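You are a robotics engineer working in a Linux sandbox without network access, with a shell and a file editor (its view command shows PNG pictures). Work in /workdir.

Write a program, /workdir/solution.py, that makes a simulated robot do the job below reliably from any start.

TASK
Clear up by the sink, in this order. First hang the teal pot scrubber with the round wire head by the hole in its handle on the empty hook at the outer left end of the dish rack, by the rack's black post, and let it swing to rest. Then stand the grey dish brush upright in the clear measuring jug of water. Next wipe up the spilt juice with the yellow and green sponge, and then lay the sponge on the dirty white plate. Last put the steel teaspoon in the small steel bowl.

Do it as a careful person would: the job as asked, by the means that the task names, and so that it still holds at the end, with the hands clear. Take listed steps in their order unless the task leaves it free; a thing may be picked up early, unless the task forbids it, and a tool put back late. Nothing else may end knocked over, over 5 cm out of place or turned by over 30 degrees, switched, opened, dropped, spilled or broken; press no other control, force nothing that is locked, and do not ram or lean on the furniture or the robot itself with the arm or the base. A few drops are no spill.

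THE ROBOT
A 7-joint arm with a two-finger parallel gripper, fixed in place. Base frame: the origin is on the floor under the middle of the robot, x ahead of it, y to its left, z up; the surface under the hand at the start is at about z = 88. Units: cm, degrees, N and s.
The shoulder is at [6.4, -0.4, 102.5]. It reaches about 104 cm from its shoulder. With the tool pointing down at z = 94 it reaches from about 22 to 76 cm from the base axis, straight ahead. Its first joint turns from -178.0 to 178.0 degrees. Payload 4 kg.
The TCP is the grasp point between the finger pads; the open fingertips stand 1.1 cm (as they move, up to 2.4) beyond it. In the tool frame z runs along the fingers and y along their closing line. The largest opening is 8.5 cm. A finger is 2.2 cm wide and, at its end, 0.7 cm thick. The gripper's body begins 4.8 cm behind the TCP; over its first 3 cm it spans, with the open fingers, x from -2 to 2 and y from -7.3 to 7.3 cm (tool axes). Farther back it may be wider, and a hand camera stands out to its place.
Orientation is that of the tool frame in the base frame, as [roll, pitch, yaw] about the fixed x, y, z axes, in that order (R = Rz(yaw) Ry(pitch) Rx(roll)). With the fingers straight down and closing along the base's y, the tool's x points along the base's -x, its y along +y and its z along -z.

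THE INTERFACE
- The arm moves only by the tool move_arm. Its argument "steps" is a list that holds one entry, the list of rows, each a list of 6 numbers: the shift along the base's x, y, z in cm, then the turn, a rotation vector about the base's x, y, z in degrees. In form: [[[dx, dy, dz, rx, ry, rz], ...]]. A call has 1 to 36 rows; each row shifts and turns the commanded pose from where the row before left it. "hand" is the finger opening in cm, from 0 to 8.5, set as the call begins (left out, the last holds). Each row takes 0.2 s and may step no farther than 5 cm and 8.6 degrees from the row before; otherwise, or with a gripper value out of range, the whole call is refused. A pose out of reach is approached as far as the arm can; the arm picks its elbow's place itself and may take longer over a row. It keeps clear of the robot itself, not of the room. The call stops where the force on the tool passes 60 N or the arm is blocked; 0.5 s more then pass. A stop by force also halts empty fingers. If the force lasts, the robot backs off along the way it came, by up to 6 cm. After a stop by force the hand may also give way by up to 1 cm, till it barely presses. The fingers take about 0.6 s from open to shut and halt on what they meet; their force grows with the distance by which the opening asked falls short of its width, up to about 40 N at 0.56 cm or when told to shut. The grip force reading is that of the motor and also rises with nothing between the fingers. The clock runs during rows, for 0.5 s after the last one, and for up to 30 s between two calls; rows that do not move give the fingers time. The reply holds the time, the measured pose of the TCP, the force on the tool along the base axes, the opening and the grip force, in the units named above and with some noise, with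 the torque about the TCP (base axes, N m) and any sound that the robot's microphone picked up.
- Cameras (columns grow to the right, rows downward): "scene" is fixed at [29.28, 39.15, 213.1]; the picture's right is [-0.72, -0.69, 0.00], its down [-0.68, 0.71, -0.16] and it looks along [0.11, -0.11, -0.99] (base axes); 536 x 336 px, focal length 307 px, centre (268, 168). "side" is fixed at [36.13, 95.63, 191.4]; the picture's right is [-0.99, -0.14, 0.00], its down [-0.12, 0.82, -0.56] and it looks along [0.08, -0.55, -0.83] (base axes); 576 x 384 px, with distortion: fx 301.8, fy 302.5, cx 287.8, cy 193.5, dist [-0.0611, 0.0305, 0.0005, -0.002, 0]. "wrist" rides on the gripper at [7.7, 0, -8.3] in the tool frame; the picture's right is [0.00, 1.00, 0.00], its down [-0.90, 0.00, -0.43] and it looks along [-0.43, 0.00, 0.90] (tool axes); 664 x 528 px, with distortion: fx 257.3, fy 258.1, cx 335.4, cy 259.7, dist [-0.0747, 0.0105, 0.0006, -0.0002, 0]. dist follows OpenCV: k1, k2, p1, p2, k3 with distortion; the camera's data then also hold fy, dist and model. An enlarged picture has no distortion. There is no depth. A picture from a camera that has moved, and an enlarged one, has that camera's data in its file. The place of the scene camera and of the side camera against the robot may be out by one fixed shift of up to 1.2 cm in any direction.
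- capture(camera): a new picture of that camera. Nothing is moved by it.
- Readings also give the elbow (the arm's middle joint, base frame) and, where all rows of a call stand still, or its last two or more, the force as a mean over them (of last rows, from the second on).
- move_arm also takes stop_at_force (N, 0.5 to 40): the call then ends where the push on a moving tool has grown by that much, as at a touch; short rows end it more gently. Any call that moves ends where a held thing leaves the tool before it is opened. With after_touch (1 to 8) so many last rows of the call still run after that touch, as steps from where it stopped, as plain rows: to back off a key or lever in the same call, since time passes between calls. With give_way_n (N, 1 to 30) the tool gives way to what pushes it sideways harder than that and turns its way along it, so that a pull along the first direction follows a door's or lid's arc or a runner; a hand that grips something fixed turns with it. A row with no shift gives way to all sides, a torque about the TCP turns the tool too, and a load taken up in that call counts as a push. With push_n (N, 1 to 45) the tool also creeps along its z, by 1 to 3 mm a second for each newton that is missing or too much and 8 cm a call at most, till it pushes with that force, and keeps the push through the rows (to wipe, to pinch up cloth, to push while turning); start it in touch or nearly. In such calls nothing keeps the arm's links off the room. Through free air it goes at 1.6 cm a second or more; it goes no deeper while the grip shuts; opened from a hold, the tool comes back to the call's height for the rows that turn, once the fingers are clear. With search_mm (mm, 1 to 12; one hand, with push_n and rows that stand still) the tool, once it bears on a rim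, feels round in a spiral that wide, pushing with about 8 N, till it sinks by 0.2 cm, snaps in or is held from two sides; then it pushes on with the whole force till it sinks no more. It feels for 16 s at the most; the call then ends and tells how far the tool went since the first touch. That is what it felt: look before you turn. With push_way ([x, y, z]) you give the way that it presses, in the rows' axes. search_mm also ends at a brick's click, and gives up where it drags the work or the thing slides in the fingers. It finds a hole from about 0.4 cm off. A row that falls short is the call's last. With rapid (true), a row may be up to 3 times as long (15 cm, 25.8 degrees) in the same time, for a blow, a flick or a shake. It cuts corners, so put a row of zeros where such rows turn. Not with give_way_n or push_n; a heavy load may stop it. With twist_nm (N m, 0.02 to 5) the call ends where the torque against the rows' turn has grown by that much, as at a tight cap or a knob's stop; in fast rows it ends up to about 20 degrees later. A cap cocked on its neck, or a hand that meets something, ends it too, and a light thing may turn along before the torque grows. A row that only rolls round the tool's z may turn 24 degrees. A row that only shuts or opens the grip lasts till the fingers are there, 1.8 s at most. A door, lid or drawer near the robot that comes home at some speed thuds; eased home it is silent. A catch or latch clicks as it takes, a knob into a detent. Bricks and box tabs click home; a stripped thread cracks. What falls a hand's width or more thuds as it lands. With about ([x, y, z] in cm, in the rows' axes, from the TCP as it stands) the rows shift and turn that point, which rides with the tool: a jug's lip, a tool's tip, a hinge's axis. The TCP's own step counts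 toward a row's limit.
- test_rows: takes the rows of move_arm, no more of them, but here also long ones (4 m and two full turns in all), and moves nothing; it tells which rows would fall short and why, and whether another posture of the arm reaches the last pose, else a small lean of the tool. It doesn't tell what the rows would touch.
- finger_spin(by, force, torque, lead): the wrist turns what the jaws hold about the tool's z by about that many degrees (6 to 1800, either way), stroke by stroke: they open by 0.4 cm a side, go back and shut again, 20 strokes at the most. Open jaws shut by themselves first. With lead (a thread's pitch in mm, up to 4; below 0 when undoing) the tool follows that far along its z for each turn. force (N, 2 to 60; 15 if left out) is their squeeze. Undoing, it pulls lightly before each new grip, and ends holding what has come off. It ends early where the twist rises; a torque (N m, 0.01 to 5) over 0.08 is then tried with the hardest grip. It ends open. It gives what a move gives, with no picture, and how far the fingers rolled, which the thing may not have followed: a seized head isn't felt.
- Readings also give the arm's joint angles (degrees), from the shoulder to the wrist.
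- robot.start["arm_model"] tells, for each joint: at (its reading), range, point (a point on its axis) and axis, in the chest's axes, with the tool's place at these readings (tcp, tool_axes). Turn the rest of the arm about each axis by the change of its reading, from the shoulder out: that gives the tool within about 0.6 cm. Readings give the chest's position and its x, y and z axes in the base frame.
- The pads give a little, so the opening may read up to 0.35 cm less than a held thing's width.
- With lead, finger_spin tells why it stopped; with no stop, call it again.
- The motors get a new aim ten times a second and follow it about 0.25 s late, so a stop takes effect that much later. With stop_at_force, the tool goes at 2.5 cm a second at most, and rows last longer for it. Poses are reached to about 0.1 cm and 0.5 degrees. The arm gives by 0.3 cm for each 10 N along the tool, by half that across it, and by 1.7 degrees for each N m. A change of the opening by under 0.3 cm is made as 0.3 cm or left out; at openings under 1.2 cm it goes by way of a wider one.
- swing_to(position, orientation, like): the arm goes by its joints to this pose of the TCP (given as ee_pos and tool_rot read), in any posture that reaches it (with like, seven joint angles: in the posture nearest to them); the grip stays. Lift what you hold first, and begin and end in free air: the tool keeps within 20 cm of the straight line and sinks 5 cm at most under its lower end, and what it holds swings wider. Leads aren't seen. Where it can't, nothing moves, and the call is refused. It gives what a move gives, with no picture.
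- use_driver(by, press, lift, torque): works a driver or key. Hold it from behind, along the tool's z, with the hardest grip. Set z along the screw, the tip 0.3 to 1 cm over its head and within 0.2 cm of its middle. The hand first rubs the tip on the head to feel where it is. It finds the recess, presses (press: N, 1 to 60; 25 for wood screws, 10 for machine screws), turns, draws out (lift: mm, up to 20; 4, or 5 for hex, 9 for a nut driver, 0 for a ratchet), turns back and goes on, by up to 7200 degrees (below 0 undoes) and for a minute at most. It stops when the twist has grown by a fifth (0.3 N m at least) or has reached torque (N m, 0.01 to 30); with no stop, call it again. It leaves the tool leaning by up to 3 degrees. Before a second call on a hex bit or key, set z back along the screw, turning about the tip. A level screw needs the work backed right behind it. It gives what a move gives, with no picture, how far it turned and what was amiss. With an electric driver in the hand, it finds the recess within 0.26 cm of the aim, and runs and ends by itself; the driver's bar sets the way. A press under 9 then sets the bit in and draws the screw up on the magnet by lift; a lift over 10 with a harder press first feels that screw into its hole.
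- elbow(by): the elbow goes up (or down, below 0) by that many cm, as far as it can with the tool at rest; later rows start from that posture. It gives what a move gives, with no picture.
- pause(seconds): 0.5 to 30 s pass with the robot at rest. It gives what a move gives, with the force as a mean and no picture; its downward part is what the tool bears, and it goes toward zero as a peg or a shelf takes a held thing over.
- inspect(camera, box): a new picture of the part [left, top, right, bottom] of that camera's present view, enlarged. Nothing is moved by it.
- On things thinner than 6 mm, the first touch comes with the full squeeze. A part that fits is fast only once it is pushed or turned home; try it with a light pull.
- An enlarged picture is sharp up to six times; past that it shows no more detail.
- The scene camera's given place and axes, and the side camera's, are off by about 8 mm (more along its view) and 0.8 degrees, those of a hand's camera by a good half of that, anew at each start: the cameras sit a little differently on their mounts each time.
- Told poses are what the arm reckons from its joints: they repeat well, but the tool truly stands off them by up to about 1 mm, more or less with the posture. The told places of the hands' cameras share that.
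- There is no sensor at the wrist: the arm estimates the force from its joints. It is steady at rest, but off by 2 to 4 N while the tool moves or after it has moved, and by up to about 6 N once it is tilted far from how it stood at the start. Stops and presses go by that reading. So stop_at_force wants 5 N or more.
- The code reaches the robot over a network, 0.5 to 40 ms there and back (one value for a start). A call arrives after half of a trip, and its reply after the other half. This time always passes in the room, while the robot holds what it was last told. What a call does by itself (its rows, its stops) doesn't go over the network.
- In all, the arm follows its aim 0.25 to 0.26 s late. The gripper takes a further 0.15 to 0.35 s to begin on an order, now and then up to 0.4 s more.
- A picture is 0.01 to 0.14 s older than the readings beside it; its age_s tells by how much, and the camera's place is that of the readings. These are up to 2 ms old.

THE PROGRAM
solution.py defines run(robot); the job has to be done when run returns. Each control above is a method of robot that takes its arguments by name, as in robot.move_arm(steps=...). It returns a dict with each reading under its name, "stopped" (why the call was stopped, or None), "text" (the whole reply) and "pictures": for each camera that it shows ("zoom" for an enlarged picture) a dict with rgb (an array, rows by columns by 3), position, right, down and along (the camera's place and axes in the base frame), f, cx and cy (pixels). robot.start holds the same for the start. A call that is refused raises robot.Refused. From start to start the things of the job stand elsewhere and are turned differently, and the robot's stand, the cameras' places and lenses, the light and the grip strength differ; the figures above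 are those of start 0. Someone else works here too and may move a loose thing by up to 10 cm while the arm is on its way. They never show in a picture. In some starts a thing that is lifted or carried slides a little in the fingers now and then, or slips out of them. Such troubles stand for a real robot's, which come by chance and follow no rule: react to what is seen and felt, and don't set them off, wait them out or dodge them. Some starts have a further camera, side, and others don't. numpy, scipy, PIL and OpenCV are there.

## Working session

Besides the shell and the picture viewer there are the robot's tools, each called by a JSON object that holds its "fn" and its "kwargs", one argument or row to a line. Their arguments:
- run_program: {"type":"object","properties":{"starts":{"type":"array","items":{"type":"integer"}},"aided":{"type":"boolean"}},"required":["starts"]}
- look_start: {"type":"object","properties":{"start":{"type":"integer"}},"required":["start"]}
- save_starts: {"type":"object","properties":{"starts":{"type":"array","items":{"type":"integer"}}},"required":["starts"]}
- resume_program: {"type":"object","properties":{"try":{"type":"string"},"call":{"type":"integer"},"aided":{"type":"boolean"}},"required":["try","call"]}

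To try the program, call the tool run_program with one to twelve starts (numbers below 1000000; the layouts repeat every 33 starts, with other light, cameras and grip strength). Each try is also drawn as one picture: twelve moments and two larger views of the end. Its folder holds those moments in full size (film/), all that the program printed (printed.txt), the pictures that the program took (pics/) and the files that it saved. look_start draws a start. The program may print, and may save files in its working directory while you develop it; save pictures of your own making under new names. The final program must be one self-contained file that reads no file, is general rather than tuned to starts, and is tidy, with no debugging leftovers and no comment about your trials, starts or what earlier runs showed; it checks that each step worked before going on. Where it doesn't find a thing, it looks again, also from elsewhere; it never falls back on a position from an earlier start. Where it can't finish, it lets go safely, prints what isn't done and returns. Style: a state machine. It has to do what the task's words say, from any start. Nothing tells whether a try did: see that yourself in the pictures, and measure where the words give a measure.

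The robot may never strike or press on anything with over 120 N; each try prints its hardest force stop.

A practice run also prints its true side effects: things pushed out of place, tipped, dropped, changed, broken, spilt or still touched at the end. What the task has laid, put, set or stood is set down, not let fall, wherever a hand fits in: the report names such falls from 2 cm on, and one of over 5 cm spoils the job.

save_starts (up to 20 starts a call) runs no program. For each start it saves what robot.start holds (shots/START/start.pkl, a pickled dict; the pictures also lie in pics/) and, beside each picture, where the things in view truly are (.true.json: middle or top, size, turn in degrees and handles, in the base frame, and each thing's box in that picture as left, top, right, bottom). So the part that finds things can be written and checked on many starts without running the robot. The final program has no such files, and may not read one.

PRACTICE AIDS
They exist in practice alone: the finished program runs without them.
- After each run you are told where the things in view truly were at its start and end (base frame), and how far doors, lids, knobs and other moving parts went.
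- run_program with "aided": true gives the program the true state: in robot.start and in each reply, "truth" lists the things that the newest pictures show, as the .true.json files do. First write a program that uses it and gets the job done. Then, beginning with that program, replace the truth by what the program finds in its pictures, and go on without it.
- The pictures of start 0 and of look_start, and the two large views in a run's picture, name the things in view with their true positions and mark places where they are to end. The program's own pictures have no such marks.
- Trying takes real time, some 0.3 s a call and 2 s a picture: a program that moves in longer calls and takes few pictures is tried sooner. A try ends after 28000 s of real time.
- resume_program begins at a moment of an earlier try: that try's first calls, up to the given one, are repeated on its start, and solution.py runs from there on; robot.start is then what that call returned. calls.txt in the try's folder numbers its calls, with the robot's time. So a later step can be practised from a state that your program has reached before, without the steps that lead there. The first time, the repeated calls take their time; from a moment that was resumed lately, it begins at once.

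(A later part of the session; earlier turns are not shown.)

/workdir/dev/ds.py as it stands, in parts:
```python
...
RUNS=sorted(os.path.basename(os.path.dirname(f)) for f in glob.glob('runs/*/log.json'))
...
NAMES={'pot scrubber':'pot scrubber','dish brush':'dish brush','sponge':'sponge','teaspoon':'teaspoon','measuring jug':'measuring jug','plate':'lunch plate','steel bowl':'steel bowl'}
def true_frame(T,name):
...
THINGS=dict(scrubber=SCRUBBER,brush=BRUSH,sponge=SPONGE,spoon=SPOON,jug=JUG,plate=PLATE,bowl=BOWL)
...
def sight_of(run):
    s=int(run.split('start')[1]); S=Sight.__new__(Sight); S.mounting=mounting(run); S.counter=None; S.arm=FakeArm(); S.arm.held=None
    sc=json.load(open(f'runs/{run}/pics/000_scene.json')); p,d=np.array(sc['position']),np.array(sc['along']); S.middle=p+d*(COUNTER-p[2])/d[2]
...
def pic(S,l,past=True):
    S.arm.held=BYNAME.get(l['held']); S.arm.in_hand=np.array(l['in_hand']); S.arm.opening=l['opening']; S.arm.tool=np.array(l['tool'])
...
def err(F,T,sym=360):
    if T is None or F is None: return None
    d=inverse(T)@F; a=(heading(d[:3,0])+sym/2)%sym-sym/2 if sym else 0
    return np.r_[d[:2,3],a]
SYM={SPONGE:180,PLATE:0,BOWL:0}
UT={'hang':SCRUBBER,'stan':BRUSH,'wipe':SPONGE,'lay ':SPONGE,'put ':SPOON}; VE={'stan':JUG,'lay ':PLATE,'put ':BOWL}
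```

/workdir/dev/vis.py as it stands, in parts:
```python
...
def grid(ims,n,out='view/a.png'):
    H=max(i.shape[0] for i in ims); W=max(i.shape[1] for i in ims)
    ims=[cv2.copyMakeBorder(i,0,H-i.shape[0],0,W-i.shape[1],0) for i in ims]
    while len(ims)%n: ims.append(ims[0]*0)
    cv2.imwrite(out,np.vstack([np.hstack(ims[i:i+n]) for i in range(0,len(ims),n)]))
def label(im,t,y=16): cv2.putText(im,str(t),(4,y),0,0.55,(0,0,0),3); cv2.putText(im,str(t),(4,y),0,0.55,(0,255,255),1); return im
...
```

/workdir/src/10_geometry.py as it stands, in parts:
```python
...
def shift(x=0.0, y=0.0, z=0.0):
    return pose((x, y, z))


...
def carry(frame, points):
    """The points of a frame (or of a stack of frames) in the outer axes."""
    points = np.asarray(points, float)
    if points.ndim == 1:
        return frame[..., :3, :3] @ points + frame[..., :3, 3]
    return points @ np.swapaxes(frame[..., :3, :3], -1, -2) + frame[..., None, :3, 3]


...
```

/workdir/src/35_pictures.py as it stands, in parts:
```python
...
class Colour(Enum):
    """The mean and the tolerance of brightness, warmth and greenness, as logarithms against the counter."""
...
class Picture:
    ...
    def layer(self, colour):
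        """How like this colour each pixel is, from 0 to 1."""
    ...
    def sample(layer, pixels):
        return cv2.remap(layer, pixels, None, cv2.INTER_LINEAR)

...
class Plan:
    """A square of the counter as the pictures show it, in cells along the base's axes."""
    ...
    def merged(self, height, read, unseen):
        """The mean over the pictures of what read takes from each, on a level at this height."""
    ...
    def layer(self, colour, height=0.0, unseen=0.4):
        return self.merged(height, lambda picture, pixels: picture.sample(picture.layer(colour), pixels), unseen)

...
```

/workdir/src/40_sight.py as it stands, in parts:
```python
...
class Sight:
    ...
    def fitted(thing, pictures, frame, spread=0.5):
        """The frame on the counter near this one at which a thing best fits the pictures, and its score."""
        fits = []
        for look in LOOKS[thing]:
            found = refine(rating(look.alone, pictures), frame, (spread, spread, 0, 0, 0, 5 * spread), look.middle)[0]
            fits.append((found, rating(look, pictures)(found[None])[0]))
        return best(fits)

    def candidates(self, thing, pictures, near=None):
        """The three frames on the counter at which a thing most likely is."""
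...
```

```bash
cd /workdir/dev; cat ds.py; echo ------; cat vis.py; echo ------; cat t10.py; echo -----; cat t11.py; echo ----; cat truth_sight.py; echo ----; cat mk_aided.sh; cat t15.py; cat fake.py
```

```text
from vis import *
def entries(run):
    L=json.load(open(f'runs/{run}/log.json'))
    fs=sorted(f for f in glob.glob(f'runs/{run}/pics/*.png') if not os.path.basename(f).startswith('000'))
    fs.sort(key=lambda f:int(os.path.basename(f).split('_')[0]))
    assert len(fs)==len(L),(run,len(fs),len(L))
    for l,f in zip(L,fs): l['file']=f; l['run']=run; l['call']=int(os.path.basename(f).split('_')[0])
    return L
RUNS=sorted(os.path.basename(os.path.dirname(f)) for f in glob.glob('runs/*/log.json'))
PADS_=PADS.outlines[0]
_M={}
def mounting(run):
    if os.path.exists('dev/mount.pkl') and not _M: _M.update(pickle.load(open('dev/mount.pkl','rb')))
    s=int(run.split('start')[1]) if isinstance(run,str) else run
    if s not in _M:
        p=Picture(data(f'runs/{run}/pics/000_wrist') if isinstance(run,str) else shot(s),CAMERA)
        sc=lambda rows: p.fit(p.frame@shifts(rows)@inverse(CAMERA),PADS_)
        L=lattice(np.arange(-1.2,1.21,.1),np.arange(-1.2,1.21,.1),np.arange(-1.8,1.81,.15))
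        _M[s]=inverse(p.tool)@p.frame@inverse(inverse(p.frame)@refine(lambda F:p.fit(F,PADS_),p.frame@shift(*L[np.argmax(sc(L))])@inverse(CAMERA),(.06,.06,.06,0,0,0))[0]@CAMERA); pickle.dump(_M,open('dev/mount.pkl','wb'))
    return _M[s]
NAMES={'pot scrubber':'pot scrubber','dish brush':'dish brush','sponge':'sponge','teaspoon':'teaspoon','measuring jug':'measuring jug','plate':'lunch plate','steel bowl':'steel bowl'}
def true_frame(T,name):
    fr=lambda t,d=0,yaw=0: shift(*t['centre'][:2],COUNTER)@turn(Z,t['yaw']+yaw)@shift(d)
    if name=='rack':
        if 'can opener hook' in T:
            h=T['can opener hook']; return shift(*h['top'][:2],COUNTER)@turn(Z,h['yaw']+90)@shift(-16,-0.8)
        return fr(T['steel bowl'],0,90)@shift(-11.5,12.2) if 'steel bowl' in T else None
    t=T.get(NAMES[name])
    if t is None: return None
    if name=='sponge':
        cs=np.array(t['corners'])[:,:2]; L=max([cs[1]-cs[0],cs[2]-cs[1]],key=np.linalg.norm); return shift(*t['centre'][:2],COUNTER)@turn(Z,heading(L))
    if name=='pot scrubber': return fr(t,-10.65,90)
    return fr(t,-1.4 if name=='measuring jug' else 0)
def rectify(p,F,xs,ys,z,res,gamma=0.8,step=1,vertical=False):
    x=np.arange(*xs,res); y=np.arange(ys[1],ys[0],-res); XX,YY=np.meshgrid(x,y)
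    zz=np.interp(XX,*z) if isinstance(z,tuple) else XX*0+z
    P=np.dstack([XX,zz,YY]) if vertical else np.dstack([XX,YY,zz])
    im=p.sample(canvas(p,1,gamma),p.project(carry(F,P)))
    for a in range(int(xs[0]),int(xs[1])+1):
        u=int((a-xs[0])/res)
        if a%step==0:
            cv2.putText(im,str(a),(u-5,10),0,.35,(0,0,255))
            for b in range(int(ys[0]),int(ys[1])+1):
                if b%step==0: v=int((ys[1]-b)/res); cv2.circle(im,(u,v),1,(0,0,255),-1); cv2.putText(im,str(b),(0,v+3),0,.35,(0,0,255))
    return im
np.set_printoptions(precision=2,suppress=True,linewidth=200)
import time
THINGS=dict(scrubber=SCRUBBER,brush=BRUSH,sponge=SPONGE,spoon=SPOON,jug=JUG,plate=PLATE,bowl=BOWL)
BYNAME={t.name:t for t in THINGS.values()}
class FakeArm:
    opening=8.5
    load=property(lambda s: s.held.balls_in(s.in_hand) if s.held else ())
def sight_of(run):
    s=int(run.split('start')[1]); S=Sight.__new__(Sight); S.mounting=mounting(run); S.counter=None; S.arm=FakeArm(); S.arm.held=None
    sc=json.load(open(f'runs/{run}/pics/000_scene.json')); p,d=np.array(sc['position']),np.array(sc['along']); S.middle=p+d*(COUNTER-p[2])/d[2]
    L=entries(run); S.develop(data(L[0]['file'])); return S,L
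def pic(S,l,past=True):
    S.arm.held=BYNAME.get(l['held']); S.arm.in_hand=np.array(l['in_hand']); S.arm.opening=l['opening']; S.arm.tool=np.array(l['tool'])
    return S.develop(data(l['file']),.5 if l['kind']=='zoom' else 1.,past)
def err(F,T,sym=360):
    if T is None or F is None: return None
    d=inverse(T)@F; a=(heading(d[:3,0])+sym/2)%sym-sym/2 if sym else 0
    return np.r_[d[:2,3],a]
SYM={SPONGE:180,PLATE:0,BOWL:0}
UT={'hang':SCRUBBER,'stan':BRUSH,'wipe':SPONGE,'lay ':SPONGE,'put ':SPOON}; VE={'stan':JUG,'lay ':PLATE,'put ':BOWL}
------
import sys,glob,json,pickle,os
sys.path.insert(0,'/workdir/dev')
os.chdir('/workdir')
_src=''.join(open(f).read() for f in sorted(glob.glob('src/*.py')))
exec(compile(_src,'all','exec'),globals())
def data(f):
    f=f.replace('.png','').replace('.json','')
    c=json.load(open(f+'.json')); c={k:(np.array(v) if isinstance(v,list) else v) for k,v in c.items()}
    c['rgb']=cv2.imread(f+'.png')[...,::-1].copy(); return c
def shot(s): return data(glob.glob(f'shots/{s}/pics/*wrist.png')[0])
def canvas(p,sc=2,gamma=0.7):
    im=(255*np.clip((np.exp(p.light)-16)/255,0,1)**gamma).astype(np.uint8)[...,::-1]
    return cv2.resize(np.ascontiguousarray(im),None,fx=sc,fy=sc,interpolation=cv2.INTER_CUBIC)
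def draw(im,p,frame,outline,sc=2,col=(0,0,255)):
    P=carry(frame,outline[:,:3])
    if outline.shape[1]>3:
        D=outline[:,3:6]@frame[:3,:3].T; P=P+outline[:,6:]*unit(np.cross(D,P-p.place))
    for u,v in p.project(P): cv2.circle(im,(int(round(((u+.5)*sc-.5)*16)),int(round(((v+.5)*sc-.5)*16))),16,col,-1,cv2.LINE_AA,4)
def grid(ims,n,out='view/a.png'):
    H=max(i.shape[0] for i in ims); W=max(i.shape[1] for i in ims)
    ims=[cv2.copyMakeBorder(i,0,H-i.shape[0],0,W-i.shape[1],0) for i in ims]
    while len(ims)%n: ims.append(ims[0]*0)
    cv2.imwrite(out,np.vstack([np.hstack(ims[i:i+n]) for i in range(0,len(ims),n)]))
def label(im,t,y=16): cv2.putText(im,str(t),(4,y),0,0.55,(0,0,0),3); cv2.putText(im,str(t),(4,y),0,0.55,(0,255,255),1); return im
def shifts(rows):
    F=np.tile(np.eye(4),(len(rows),1,1)); F[:,:3,3]=rows[:,:3]; return F
------
from ds import *
mode=sys.argv[1]; rows={}
for run in RUNS:
    S,L=sight_of(run)
    for l in L:
        st=l['stack']; k=l['step'][:4]
        if mode=='u':
            if st[:2]==['find','pick'] or st[:3]==['look_at','find','recover']: th=UT[k]
            else: continue
        else:
            if st[:3]==['look_at','find','approach'] or st[:2]==['look_at','is_in_vessel']: th=VE[k]
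            else: continue
        t=l['truth'].get(NAMES[th.name]); 
        if t is None or t['centre'][2]>91 and mode=='u': continue
        TF=true_frame(l['truth'],th.name); p=pic(S,l)
        c=S.candidates(th,[p],TF@shift(3,2)); F,sc=S.fitted(th,[p],c[0][0])
        fs=max([s for f,s in c if np.linalg.norm(carry(f,LOOKS[th][0].middle)-carry(TF,LOOKS[th][0].middle))>5]+[0])
        rows.setdefault(th.name,[]).append(f"{run[9:]:>2} {l['call']:3d} h{p.place[2]-88:.0f} {sc:.2f}/{fs:.2f} {err(F,TF,SYM.get(th,360))}")
for n,r in rows.items():
    print(n)
    for i in range(0,len(r),3): print('   '+' | '.join(f'{x:50s}' for x in r[i:i+3]))
-----
from ds import *
ims=[]
for a in sys.argv[1:]:
    s,c,n=a.split(':'); run=[r for r in RUNS if r.endswith('start'+s)][-1]; S,L=sight_of(run); l=[l for l in L if l['call']==int(c)][0]; th=THINGS[n]
    p=pic(S,l); TF=true_frame(l['known'],th.name)
    F,sc,k=max(((*refine(rating(k,[p]),TF,(.3,.3,0,0,0,2),k.middle),k) for k in LOOKS[th]),key=lambda f:f[1])
    px=p.project(carry(F,np.vstack(k.outlines)[:,:3])); m=(px.max(0)+px.min(0))/2; z=min(3,420/np.ptp(px,axis=0).max()/1.15); im=canvas(p,z,.8)
    for o in k.outlines: draw(im,p,F,o,z)
    for c_,o in k.colours: draw(im,p,F,o,z,(0,200,0))
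    u,v=(m*z).astype(int); R=220
    im=cv2.copyMakeBorder(im,R,R,R,R,0)[max(v,0):v+2*R,max(u,0):u+2*R].copy()
    label(im,f'{a} {sc:.2f} v{p.in_view(F[None],k)[0]:.2f} k{list(LOOKS[th]).index(k)}'); label(im,str(np.r_[[p.fit(F[None],o)[0] for o in k.outlines],[p.share(F[None],*c)[0] for c in k.colours]]),36); ims.append(im)
grid(ims,4)
----


import json
class Pic:
    def __init__(s, p): s.p = p; s.place = np.array(p['position'])
class Sight:
    NAMES = {'pot scrubber': 'pot scrubber', 'dish brush': 'dish brush', 'sponge': 'sponge', 'teaspoon': 'teaspoon', 'measuring jug': 'measuring jug', 'plate': 'lunch plate', 'steel bowl': 'steel bowl'}
    def __init__(s, robot, arm):
        s.robot, s.arm, s.T, s.log = robot, arm, {}, []
        s.truth(robot.start)
        sc = robot.start['pictures']['scene']; aim = sc['position'] + sc['along'] * (COUNTER - sc['position'][2]) / sc['along'][2]
        s.aim = heading(aim - arm.kinematics.shoulder); s.n = 0; s.tag = ''
    def truth(s, r):
        s.now = {t['name']: t for t in r.get('truth', [])}; s.T.update(s.now)
    def keep(s, p, kind):
        import sys
        f = sys._getframe(2); st = []
        while f: st.append(f.f_code.co_name); f = f.f_back
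        s.log.append(dict(kind=kind, stack=st[:5], step=getattr(s, 'job').step.words if s.job.left else '', position=np.array(p['position']).tolist(), f=p['f'], truth=s.now, known=dict(s.T), tool=s.arm.tool.tolist(), opening=s.arm.opening, held=s.arm.held and s.arm.held.name, in_hand=s.arm.in_hand.tolist(), clock=s.arm.reading['clock'], places={k.name: None if v is None else v.tolist() for k, v in s.job.places.items()}))
        json.dump(s.log, open('log.json', 'w'))
    def picture(s):
        r = s.robot.capture(camera='wrist'); s.truth(r); p = r['pictures']['wrist']; s.keep(p, 'wrist'); return Pic(p)
    def enlarged(s, point, half):
        cam = s.arm.tool @ CAMERA; d = carry(inverse(cam), point); x, y = d[:2] / d[2]; r2 = x * x + y * y; g = 1 - 0.0747 * r2 + 0.0105 * r2 * r2
        u, v, h = 335.4 + 257.3 * x * g, 259.7 + 258.1 * y * g, max(44, 257 * half / d[2])
        u, v = np.clip(u, 1.26 * h, 664 - 1.26 * h), np.clip(v, h, 528 - h)
        r = s.robot.inspect(camera='wrist', box=[int(u - 1.257 * h), int(v - h), int(u + 1.257 * h), int(v + h)]); s.truth(r); p = r['pictures']['zoom']; s.keep(p, 'zoom'); return Pic(p)
    def fr(s, t, d=0, yaw=0): return shift(*t['centre'][:2], COUNTER) @ turn(Z, t['yaw'] + yaw) @ shift(d)
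    def rack(s, pictures):
        if 'can opener hook' in s.T:
            h = s.T['can opener hook']; return shift(*h['top'][:2], COUNTER) @ turn(Z, h['yaw'] + 90) @ shift(-16, -0.8)
        return s.fr(s.T['steel bowl'], 0, 90) @ shift(-11.5, 12.2)
    def locate(s, thing, pictures, near=None):
        t = s.T.get(s.NAMES[thing.name])
        if t is None: return None
        if thing is SPONGE:
            cs = np.array(t['corners'])[:, :2]; L = max([cs[1] - cs[0], cs[2] - cs[1]], key=np.linalg.norm); a = heading(L)
            if near is not None and abs(wrap(a - heading(near[:3, 0]))) > 90: a += 180
            return shift(*t['centre'][:2], COUNTER) @ turn(Z, a)
        if thing is SCRUBBER: return s.fr(t, -10.65, 90)
        return s.fr(t, -1.4 if thing is JUG else 0)
    def clutter(s, pictures, rack, places):
        return Several([Block(rack @ shift(-5.5, 22.4), (0, 0), 4.3, COUNTER, 104.5), box(rack, (-1.5, 6), (10, 24), (COUNTER, 103.5)), box(rack, (8.5, 25), (13, 26), (COUNTER, 108.5)), box(rack, (19, 30), (5, 46), (COUNTER, 124)),
                        Block(rack @ shift(9.5, 33.3), (0, 0), 6, COUNTER, 97.5), Block(rack @ shift(7.5, 50.3), (0, 0), 6, COUNTER, 101.5), Block(rack @ shift(7.2, 61.8), (0, 0), 5, COUNTER, 97.5)])
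    def spill(s, pictures): return carry(s.rack(None) @ shift(-27, 30.8), circle(4.2))
    def hook(s, pictures, guess): return s.rack(None) @ HOOK_ON_RACK
    def hold(s, utensil, in_hand):
        if utensil is SCRUBBER: s.enlarged(carry(s.arm.tool @ in_hand, (0.6, 0, 0.4)), 2.4)
        s.picture()
        t = s.now.get(utensil.name)
        if t:
            c = carry(s.arm.tool @ in_hand, {SCRUBBER: (10.65, 0, 1.4), BRUSH: (0, 0, 2), SPONGE: (0, 0, 1.6), SPOON: (0, 0, 0.7)}[utensil])
            d = (np.array(t['centre']) - c) @ s.arm.tool[:3, :3]
            if np.abs(d).max() > 0.35: print('  slid', utensil.name, d.round(1))
        return in_hand
    def gone(s, thing, frame):
        s.picture(); now = s.locate(thing, [], frame)
        return thing.name.split()[-1] in ' '.join(s.now) and apart(now, frame)[0] > 1.5
    def bare(s, points):
        p = carry(inverse(s.rack(None)), points); st = carry(inverse(s.rack(None) @ shift(-27, 30.8)), points)
        return np.all((p[..., 0] > -43) & (p[..., 1] > -8) & (np.hypot(st[..., 0], st[..., 1]) > 7), axis=1)
    def hanging(s, hook):
        s.picture(); t = s.now.get('pot scrubber')
        return on_hook(hook, 1.3, -1.25, 0) if t and t['centre'][2] > 104 else None
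    def traces(s, picture, spill): return None
    def resting(s, utensil, vessel, place, picture):
        t = s.T[utensil.name]
        if np.linalg.norm(np.array(t['centre'][:2]) - place[:2, 3]) > vessel.radius: return None
        print('  rests', utensil.name, t['centre'], t.get('tilt'))
        return s.job.places[utensil]
----
cd /workdir; cat src/10_geometry.py src/20_arm.py src/30_things.py dev/truth_sight.py src/50_job.py dev/truth_run.py > solution.py; python -c "import solution"
from ds import *
ims=[]
for run in RUNS[:12]:
    S,L=sight_of(run); P=[pic(S,l) for l in L[:3]]; T=L[5]['known']; rk=true_frame(T,'rack')
    th=[t.obstacle(true_frame(L[2]['known'] if NAMES[t.name] in L[2]['known'] else T,t.name)) for t in THINGS.values() if NAMES[t.name] in T]
    t0=time.time(); C=Clutter(P,S.middle,rk,th); print(run,round(time.time()-t0,1))
    x,y=np.meshgrid(np.arange(30,-52,-.2),np.arange(85,-15,-.2),indexing='ij'); pts=carry(rk,np.dstack([x,y,0*x]))
    im=sum(p.sample(canvas(p,1,1)*p.clear[...,None],p.project(pts)) for p in P)/(sum(p.sample(p.clear,p.project(pts)) for p in P)[...,None]+1e-3); im=im.astype(np.uint8)
    for z,col in ((1,(0,255,0)),(8,(0,255,255)),(19,(0,0,255))):
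        cs=cv2.findContours((C.gap(pts+z*Z)<.25).astype(np.uint8),cv2.RETR_LIST,cv2.CHAIN_APPROX_NONE)[0]; cv2.drawContours(im,cs,-1,col,1)
    cs=cv2.findContours((C.plan.read(C.open,pts)>.9).astype(np.uint8),cv2.RETR_LIST,cv2.CHAIN_APPROX_NONE)[0]; cv2.drawContours(im,cs,-1,(255,0,0),1)
    ims.append(label(im,run))
grid(ims,4)
# kinematic stand-in for the robot: checks planning offline, with the true places of the saved starts
import sys,pickle,time,copy; sys.path[:0]=['/workdir','/workdir/dev']
import numpy as np, os
from room import things,frame
import solution as S
from scipy.spatial.transform import Rotation
class Fake:
    class Refused(Exception): pass
    def __init__(s,n):
        s.start=pickle.load(open(f'/workdir/shots/{n}/start.pkl','rb')); s.k=S.Kinematics(s.start)
        s.q=np.radians(s.start['joint angles']); s.w=8.5; s.clock=0; s.T=things(n); R,t,a=frame(n)
        if 'measuring jug' not in s.T:
            g=np.random.default_rng(n); p=R@np.array([g.uniform(51,63),g.uniform(-2,12)])+t; s.T['measuring jug']=dict(name='measuring jug',centre=[*p,95],yaw=g.uniform(-180,180))
        s.start['truth']=list(s.T.values()); s.trace=[]
    def rd(s,stopped=None):
        F=s.k.forward(s.q[None])[0][0]; s.trace.append((s.q.copy(),s.job.arm.held))
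        return {'ee_pos':F[:3,3],'tool_rot':Rotation.from_matrix(F[:3,:3]).as_euler('xyz',degrees=True),'joint angles':np.degrees(s.q),'grip_width':s.w,'stopped':stopped,'clock':s.clock}
    def pause(s,seconds): s.clock+=seconds; return s.rd()
    def move_arm(s,steps,hand=None,stop_at_force=None):
        u=s.job.step.utensil if s.job.left else None
        if hand is not None: s.w=hand if not(u and hand==u.squeeze) else (u.width if u.squeeze==0 else u.squeeze+.15)
        F=s.k.forward(s.q[None])[0][0]
        for r in steps[0]:
            assert np.linalg.norm(r[:3])<=5 and np.linalg.norm(r[3:])<=8.6
            F=S.pose(F[:3,3]+r[:3],Rotation.from_rotvec(r[3:],degrees=True).as_matrix()@F[:3,:3]); q,ok=s.k.track(F[None],s.q[None]); s.q=q[0]; s.clock+=.2
            if not ok[0]: print('   short row')
        s.clock+=.5
        return s.rd('as much as was asked' if stop_at_force==5 else None)
    def swing_to(s,position,orientation,like):
        s.clock+=0.6+0.05*np.abs(np.array(like)-np.degrees(s.q)).max(); s.q=np.radians(like); return s.rd()
    def capture(s,camera): return {'truth':list(s.T.values()),'pictures':{'wrist':{'position':(s.k.forward(s.q[None])[0][0]@S.CAMERA)[:3,3],'f':1}}}
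    def inspect(s,camera,box): return {'pictures':{'zoom':s.capture(0)['pictures']['wrist']},'truth':list(s.T.values())}
def go(n):
    f=Fake(n); J=S.Job
    class Job(J):
        def __init__(s,r): J.__init__(s,r); f.job=s; s.sight.keep=lambda *a:None; s.sight.hold=lambda u,h:h
        def release(s,rest):
            u=s.arm.held; J.release(s,rest); t=f.T[u.name]
            c=S.carry(rest,(10.65,0,1.4) if u is S.SCRUBBER else (0,0,1)); t['centre']=c.round(1).tolist(); t['yaw']=S.heading(rest[:3,0])-90*(u is S.SCRUBBER)
        def rate_goals(s,u,h,near,*a):
            p,c=J.rate_goals(s,u,h,near,*a)
            if s.arm.held and os.environ.get('V') and np.isfinite(c.min()):
                i=np.argmin(c); W=a[0][i]@S.inverse(h); W=[*W,S.backed(W[-1],7)]; q=p[i][None]; ob=s.planner.obstacles; G={}
                for F in W:
                    q=s.arm.kinematics.track(F[None],q)[0]
                    for k in ob:
                        s.planner.obstacles={k:ob[k]}; G[k]=min(G.get(k,99),s.planner.clearance(q,u.width,u.balls_in(h),a[2])[0])
                s.planner.obstacles=ob; out.append('{%d %s %s}'%(i,np.degrees(p[i]).round().astype(int).tolist(),' '.join('%s %.1f'%x for x in sorted(G.items(),key=lambda x:x[1])[:3])))
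            if s.arm.held: out.append('%s %.1f(%d)'%(s.step.state.name,c.min(),np.isfinite(c).sum()))
            return p,c
        def plan_grasp(s,u,place):
            g,p,st=J.plan_grasp(s,u,place); out.append('[t%.0f l%.0f s%d %.1f]'%(np.degrees(np.arctan2(g[0,2],-g[2,2])),np.degrees(np.arcsin(g[1,2])),g[0,0]<0,s.rate_grasps(u,(place@g)[None])[2][0])); return g,p,st
    out=[]; S.Job=Job; print('---',n)
    import io,contextlib; b=io.StringIO()
    try:
        with contextlib.redirect_stdout(b): S.run(f)
    finally:
        S.Job=J; L=[l for l in b.getvalue().splitlines() if 'rests' not in l]; print('\n'.join(l[-60:] if 'survey@' in l else l for l in L[-8:])); print(' '.join(out))
    return f
if __name__=='__main__':
    for n in map(int,sys.argv[1:]): go(n)
```

View /workdir/start0/pics/000_scene.png

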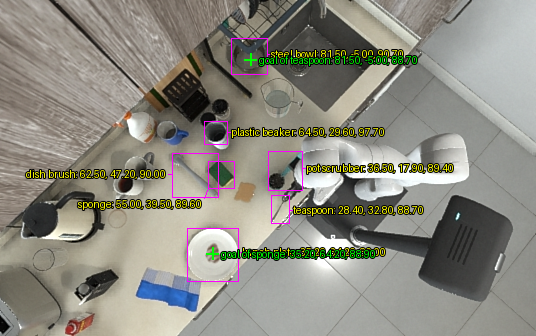

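```bash
cd /workdir/dev; cat > t10.py <<'EOF'
from ds import *
mode=sys.argv[1]; rows={}
for run in RUNS:
    S,L=sight_of(run)
    for l in L:
        st=l['stack']; k=l['step'][:4]
        if mode=='u':
            if st[:2]==['find','pick'] or st[:3]==['look_at','find','recover']: th=UT[k]
            else: continue
        else:
            if st[:3]==['look_at','find','approach'] or st[:2]==['look_at','is_in_vessel']: th=VE[k]
            else: continue
        if len(sys.argv)>2 and th is not THINGS[sys.argv[2]]: continue
        t=l['truth'].get(NAMES[th.name]); 
        if t is None or t['centre'][2]>91 and mode=='u': continue
        TF=true_frame(l['truth'],th.name); p=pic(S,l)
        c=[S.fitted(th,[p],f) for f in S.candidates(th,[p],TF@shift(3,2))]; F,sc=c[0]
        fs=max([s for f,s in c if np.linalg.norm(carry(f,LOOKS[th][0].middle)-carry(TF,LOOKS[th][0].middle))>5]+[0])
        e=err(F,TF,SYM.get(th,360))
        rows.setdefault(th.name,[]).append(f"{run[9:]:>2}:{l['call']:<3d} {sc:.2f}/{fs:.2f} {e[0]:.1f},{e[1]:.1f},{e[2]:.0f}")
for n,r in rows.items():
    print(n)
    for i in range(0,len(r),5): print('   '+'|'.join(f'{x:31s}' for x in r[i:i+5]))
EOF
(python t10.py u > /tmp/u.txt &  python t10.py v > /tmp/v.txt; wait); cat /tmp/u.txt /tmp/v.txt
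```

```text
pot scrubber
    0:32  0.61/0.00 0.0,-0.1,-0   | 4:31  0.48/0.00 -0.1,0.1,-1   | 6:29  0.64/0.00 0.0,-0.0,-0   |11:34  0.64/0.00 -0.1,0.1,0    |15:29  0.65/0.00 -0.1,-0.1,-0  
   18:32  0.60/0.00 0.0,0.0,-0    |19:30  0.64/0.00 -0.0,-0.2,0   | 2:32  0.69/0.00 -0.0,-0.1,0   |20:31  0.65/0.00 -0.2,0.0,-0   |20:41  0.59/0.00 -0.3,0.1,-1   
   20:44  0.66/0.00 -0.2,0.2,-1   |20:100 0.66/0.00 -0.2,0.1,-0   |24:32  0.66/0.00 -0.2,-0.0,-0  |24:41  0.47/0.12 -0.2,-0.0,-0  |24:45  0.49/0.00 -0.2,0.0,-0   
   26:34  0.69/0.00 -0.1,-0.0,-1  |26:42  0.51/0.00 -0.2,-0.2,0   |26:46  0.49/0.00 -0.1,-0.0,-0  |26:58  0.52/0.00 -0.2,-0.1,0   |26:62  0.56/0.00 -0.1,0.0,-0   
   26:74  0.47/0.00 -0.3,-0.1,0   |26:78  0.50/0.00 -0.1,-0.1,-0  |26:90  0.44/0.00 -0.3,-0.1,-0  |26:95  0.49/0.00 -0.1,-0.0,-0  |26:108 0.39/0.00 -0.3,-0.0,0   
   26:113 0.47/0.00 -0.1,-0.1,-0  |26:152 0.62/0.00 -0.1,0.0,-0   |29:30  0.53/0.00 -0.1,0.1,0    |29:38  0.55/0.00 -0.3,0.1,0    |29:42  0.56/0.00 -0.2,0.0,0    
   31:31  0.64/0.00 0.0,-0.1,-0   | 7:32  0.64/0.00 -0.0,-0.1,0   | 9:30  0.68/0.00 -0.0,0.0,-0   
dish brush
    0:71  0.31/0.28 -0.1,-0.0,-0  | 4:75  0.45/0.00 -0.2,-0.3,-1  | 4:93  0.37/0.00 0.1,-0.3,-0   | 4:106 0.43/0.00 0.5,-0.5,0    | 6:70  0.40/0.00 -0.5,0.0,-0   
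    6:95  0.48/0.25 -0.2,-0.1,-1  |11:80  0.31/0.23 0.6,-0.2,-1   |15:73  0.31/0.28 0.5,0.1,-1    |18:75  0.29/0.00 -0.2,-0.1,-0  |19:71  0.49/0.26 -0.2,0.0,1    
    2:73  0.33/0.31 0.6,-0.1,-1   |20:153 0.33/0.00 0.6,-0.2,-1   |24:90  0.41/0.00 0.7,-0.4,1    |26:191 0.39/0.00 -0.6,-0.3,-2  |26:208 0.25/0.22 -0.3,-0.6,-4  
   26:216 0.37/0.00 -4.9,0.3,175  |29:86  0.39/0.00 0.6,-0.5,1    |31:72  0.37/0.22 -0.2,0.1,0    |31:81  0.41/0.21 -0.3,0.2,1    |31:85  0.34/0.00 0.2,-0.2,2    
    7:77  0.48/0.00 -0.2,-0.1,-0  | 9:72  0.31/0.32 0.6,-0.1,-1   
sponge
    0:105 0.75/0.00 -0.0,-0.1,0   | 4:141 0.97/0.00 -0.1,0.1,-1   | 6:130 0.77/0.00 0.1,0.1,0     |11:123 0.75/0.00 -0.1,0.0,-0   |15:111 0.90/0.00 -0.1,-0.1,-0  
   18:109 0.95/0.00 0.0,0.1,-0    |19:117 0.80/0.00 -0.1,0.1,-0   | 2:111 0.77/0.00 0.0,0.0,-0    |20:187 0.78/0.00 -0.1,0.1,-1   |24:135 0.87/0.00 0.2,-0.0,-0   
   26:253 0.80/0.00 -0.1,0.0,0    |29:130 0.81/0.00 -0.2,0.1,0    | 7:115 0.79/0.00 -0.1,0.1,-0   | 9:106 0.77/0.00 -0.0,0.1,-0   
teaspoon
    0:142 0.30/0.00 -0.1,0.2,4    | 0:154 0.30/0.07 -0.4,0.5,0    | 0:168 0.26/0.07 -0.8,0.0,1    | 4:175 0.26/0.00 -1.0,0.2,0    | 6:163 0.28/0.00 -0.5,0.2,3    
    6:177 0.33/0.11 -0.1,-0.5,2   | 6:189 0.27/0.10 -0.1,-0.4,2   |11:162 0.32/0.00 -0.2,0.2,3    |15:150 0.29/0.13 -0.4,-0.1,0   |18:148 0.24/0.08 -0.1,-0.0,-0  
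   19:159 0.29/0.00 -0.2,0.3,3    | 2:150 0.34/0.00 -0.0,0.5,2    | 2:162 0.33/0.00 0.1,0.5,1     | 2:166 0.36/0.00 -0.3,0.5,-0   |20:224 0.35/0.00 0.0,0.0,-1    
   24:177 0.27/0.13 -0.3,0.0,0    |26:290 0.39/0.00 -0.1,0.0,-3   |26:304 0.20/0.11 0.2,0.1,2     |26:308 0.24/0.11 -0.4,0.5,-1   |29:171 0.15/0.15 -1.1,-0.2,2   
   29:184 0.27/0.11 -0.5,-0.0,-2  |29:190 0.16/0.18 -1.1,-0.3,1   |29:202 0.42/0.15 -0.3,0.0,-0   |29:206 0.18/0.19 -0.2,-0.2,-3  | 7:154 0.32/0.00 0.3,-0.5,0    
    9:144 0.23/0.05 -0.1,0.1,0    | 9:164 0.13/0.11 -0.0,0.3,-2   | 9:169 0.16/0.16 24.1,13.0,142 | 9:183 0.13/0.13 -8.4,1.7,-92  | 9:188 0.10/0.12 -0.9,18.8,-147
    9:201 0.15/0.17 -8.4,1.7,-91  | 9:207 0.10/0.13 -0.8,18.9,-149| 9:220 0.15/0.15 -8.5,1.8,-91  | 9:224 0.21/0.21 26.4,13.5,141 | 9:237 0.14/0.14 -8.4,1.7,-92  
    9:241 0.21/0.21 25.9,13.9,138 | 9:253 0.13/0.13 -8.4,1.7,-92  | 9:257 0.11/0.11 -0.9,18.7,-147| 9:269 0.12/0.12 -9.5,1.6,-80  | 9:273 0.10/0.10 -0.9,18.8,-147
measuring jug
    0:101 0.44/0.00 -0.3,-0.4,-115| 4:136 0.73/0.00 -0.3,0.2,7    | 6:124 0.47/0.00 -0.7,0.0,160  |11:92  0.31/0.00 0.8,-0.5,-50  |11:119 0.44/0.00 0.1,0.2,9     
   15:87  0.49/0.00 -0.0,0.2,12   |15:108 0.53/0.00 0.2,-0.4,-65  |18:86  0.38/0.00 -0.3,-0.2,-145|18:104 0.41/0.00 0.5,-0.1,-51  |19:84  0.35/0.14 -0.1,-0.4,-13 
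   19:112 0.49/0.00 -0.0,0.4,97   | 2:85  0.36/0.00 0.0,-0.2,-12  | 2:106 0.53/0.00 -0.2,0.3,104  |20:164 0.61/0.00 -0.4,-0.1,-1  |20:183 0.47/0.00 -0.3,0.3,100  
   24:105 0.63/0.00 -0.1,-0.1,1   |24:130 0.39/0.00 -0.1,-0.1,-86 |26:226 0.32/0.00 0.2,0.0,9     |26:248 0.38/0.29 -0.8,-0.5,-111|29:100 0.60/0.00 0.2,-0.0,0    
   29:125 0.50/0.00 -0.1,0.0,0    |31:97  0.65/0.00 -0.4,0.1,1    |31:117 0.49/0.00 0.0,0.3,74    |31:122 0.62/0.00 -0.6,-0.1,1   | 7:88  0.66/0.00 -0.2,-0.0,1   
    7:110 0.55/0.00 -0.4,0.1,-1   | 9:83  0.37/0.00 0.4,0.4,62    | 9:102 0.58/0.00 0.0,-0.2,-1   
plate
    0:137 0.62/0.00 -0.1,-0.1,0   | 4:171 0.51/0.00 -0.0,-0.3,0   | 6:160 0.56/0.16 -0.0,0.0,0    |11:144 0.68/0.00 -0.1,-0.2,0   |11:156 0.47/0.00 0.1,-0.2,0    
   15:134 0.50/0.00 -0.1,0.2,0    |15:147 0.53/0.00 -0.2,0.2,0    |18:131 0.62/0.00 0.0,0.1,0     |18:143 0.58/0.00 -0.0,0.1,0    |19:137 0.68/0.00 -0.2,0.1,0    
   19:152 0.65/0.00 -0.0,-0.2,0   | 2:132 0.70/0.00 -0.1,0.1,0    | 2:145 0.44/0.00 0.0,-0.0,0    |20:206 0.64/0.00 0.1,0.1,0     |20:219 0.47/0.00 0.0,0.1,0     
   24:156 0.49/0.00 -0.0,0.3,0    |24:172 0.51/0.00 -0.1,0.3,0    |26:273 0.67/0.00 -0.1,0.0,0    |26:286 0.63/0.00 -0.1,-0.2,0   |29:151 0.60/0.00 0.1,-0.2,0    
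   29:166 0.55/0.00 0.1,-0.2,0    | 7:137 0.69/0.00 0.1,-0.1,0    | 7:151 0.67/0.00 0.0,-0.1,0    | 9:127 0.60/0.00 0.1,-0.2,0    | 9:139 0.51/0.00 0.2,-0.1,0    
steel bowl
    0:190 0.51/0.00 -0.0,-0.3,0   | 4:197 0.63/0.23 0.1,0.1,0     | 6:214 0.52/0.00 -0.1,0.0,0    |11:173 0.51/0.20 -0.3,0.1,0    |11:190 0.47/0.00 -0.0,0.3,0    
   15:160 0.60/0.26 0.2,0.0,0     |18:158 0.46/0.18 0.2,-0.0,0    |18:175 0.55/0.22 0.1,0.2,0     |19:169 0.58/0.00 -0.0,-0.2,0   |19:188 0.56/0.00 -0.1,0.2,0    
    2:177 0.54/0.27 0.1,0.1,0     | 2:195 0.55/0.00 0.2,-0.0,0    |20:235 0.57/0.00 0.0,-0.2,0    |20:256 0.54/0.00 0.2,0.2,0     |24:187 0.61/0.25 -0.2,0.2,0    
   26:317 0.55/0.00 -0.1,-0.2,0   |26:334 0.52/0.00 0.3,0.2,0     |29:216 0.57/0.00 0.3,-0.2,0    |29:231 0.57/0.00 0.3,-0.1,0    | 7:167 0.57/0.00 -0.0,-0.2,0   
    7:185 0.51/0.22 -0.0,0.1,0    | 9:155 0.57/0.00 -0.1,-0.1,0   
```

```bash
cd /workdir/dev; python t11.py 0:71:brush 9:72:brush 2:73:brush 26:216:brush 29:171:spoon 29:190:spoon 9:169:spoon 18:148:spoon
```

```text
(no output)
```

View /workdir/view/a.png

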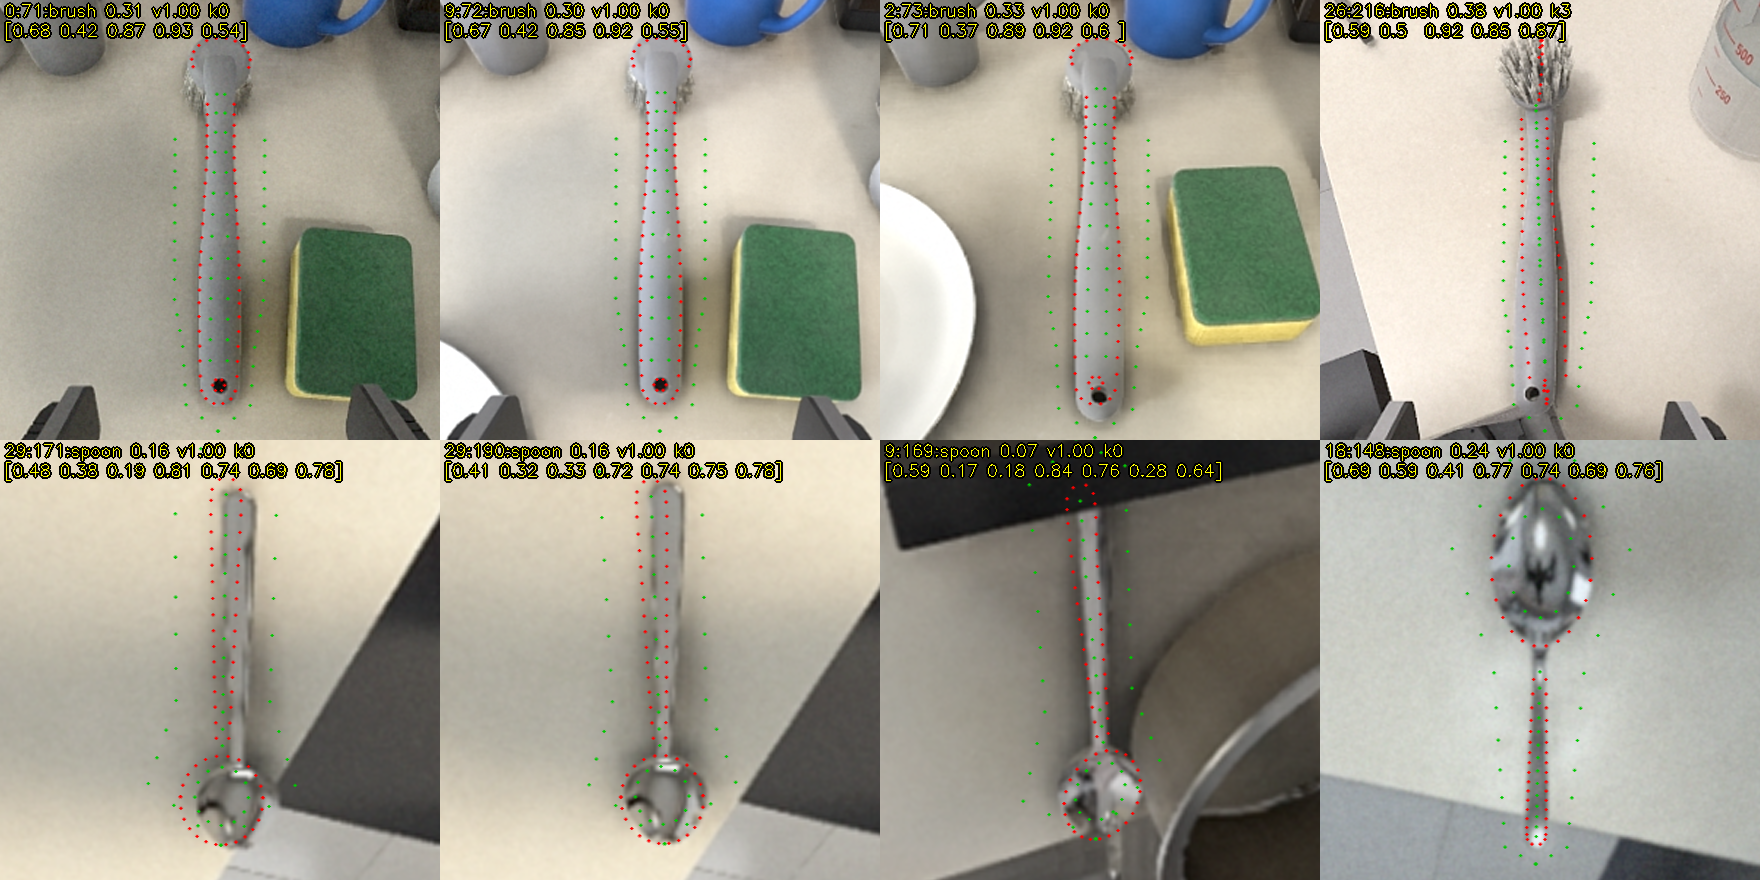

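```bash
cd /workdir/dev; cat > t17.py <<'EOF'
from ds import *
ims=[]
for run in RUNS:
    S,L=sight_of(run); P=[pic(S,l) for l in L[:3]]; T=L[5]['known']; rk=true_frame(T,'rack'); c=carry(rk,(-27,30.8,0))
    W=[l for l in L if l['stack'][:2]==['look_at','is_wiped']]
    if not W: continue
    col=[]
    for ps in (P,[pic(S,W[0])]):
        pl=Plan(ps,c,12,.2); im=np.dstack([pl.merged(0,lambda p,px:p.sample(np.exp(p.light[...,k])-16,px),0) for k in (2,1,0)])
        col+=[np.clip(im,0,255).astype(np.uint8),cv2.cvtColor((255*pl.layer(Colour.JUICE,unseen=0)).astype(np.uint8),cv2.COLOR_GRAY2BGR)]
    label(col[0],run[9:]); ims.append(np.vstack(col))
grid(ims,14)
EOF
python t17.py; ls ../runs | tail -30
```

```text
013_start4
014_start0
015_start0
015_start16
015_start17
015_start18
015_start8
016_start0
016_start16
016_start17
017_start0
017_start4
017_start6
018_start11
018_start15
018_start18
018_start19
018_start2
018_start20
018_start24
018_start26
018_start29
018_start31
018_start7
018_start9
019_start8
020_start8
021_start15
021_start26
022_start20
```

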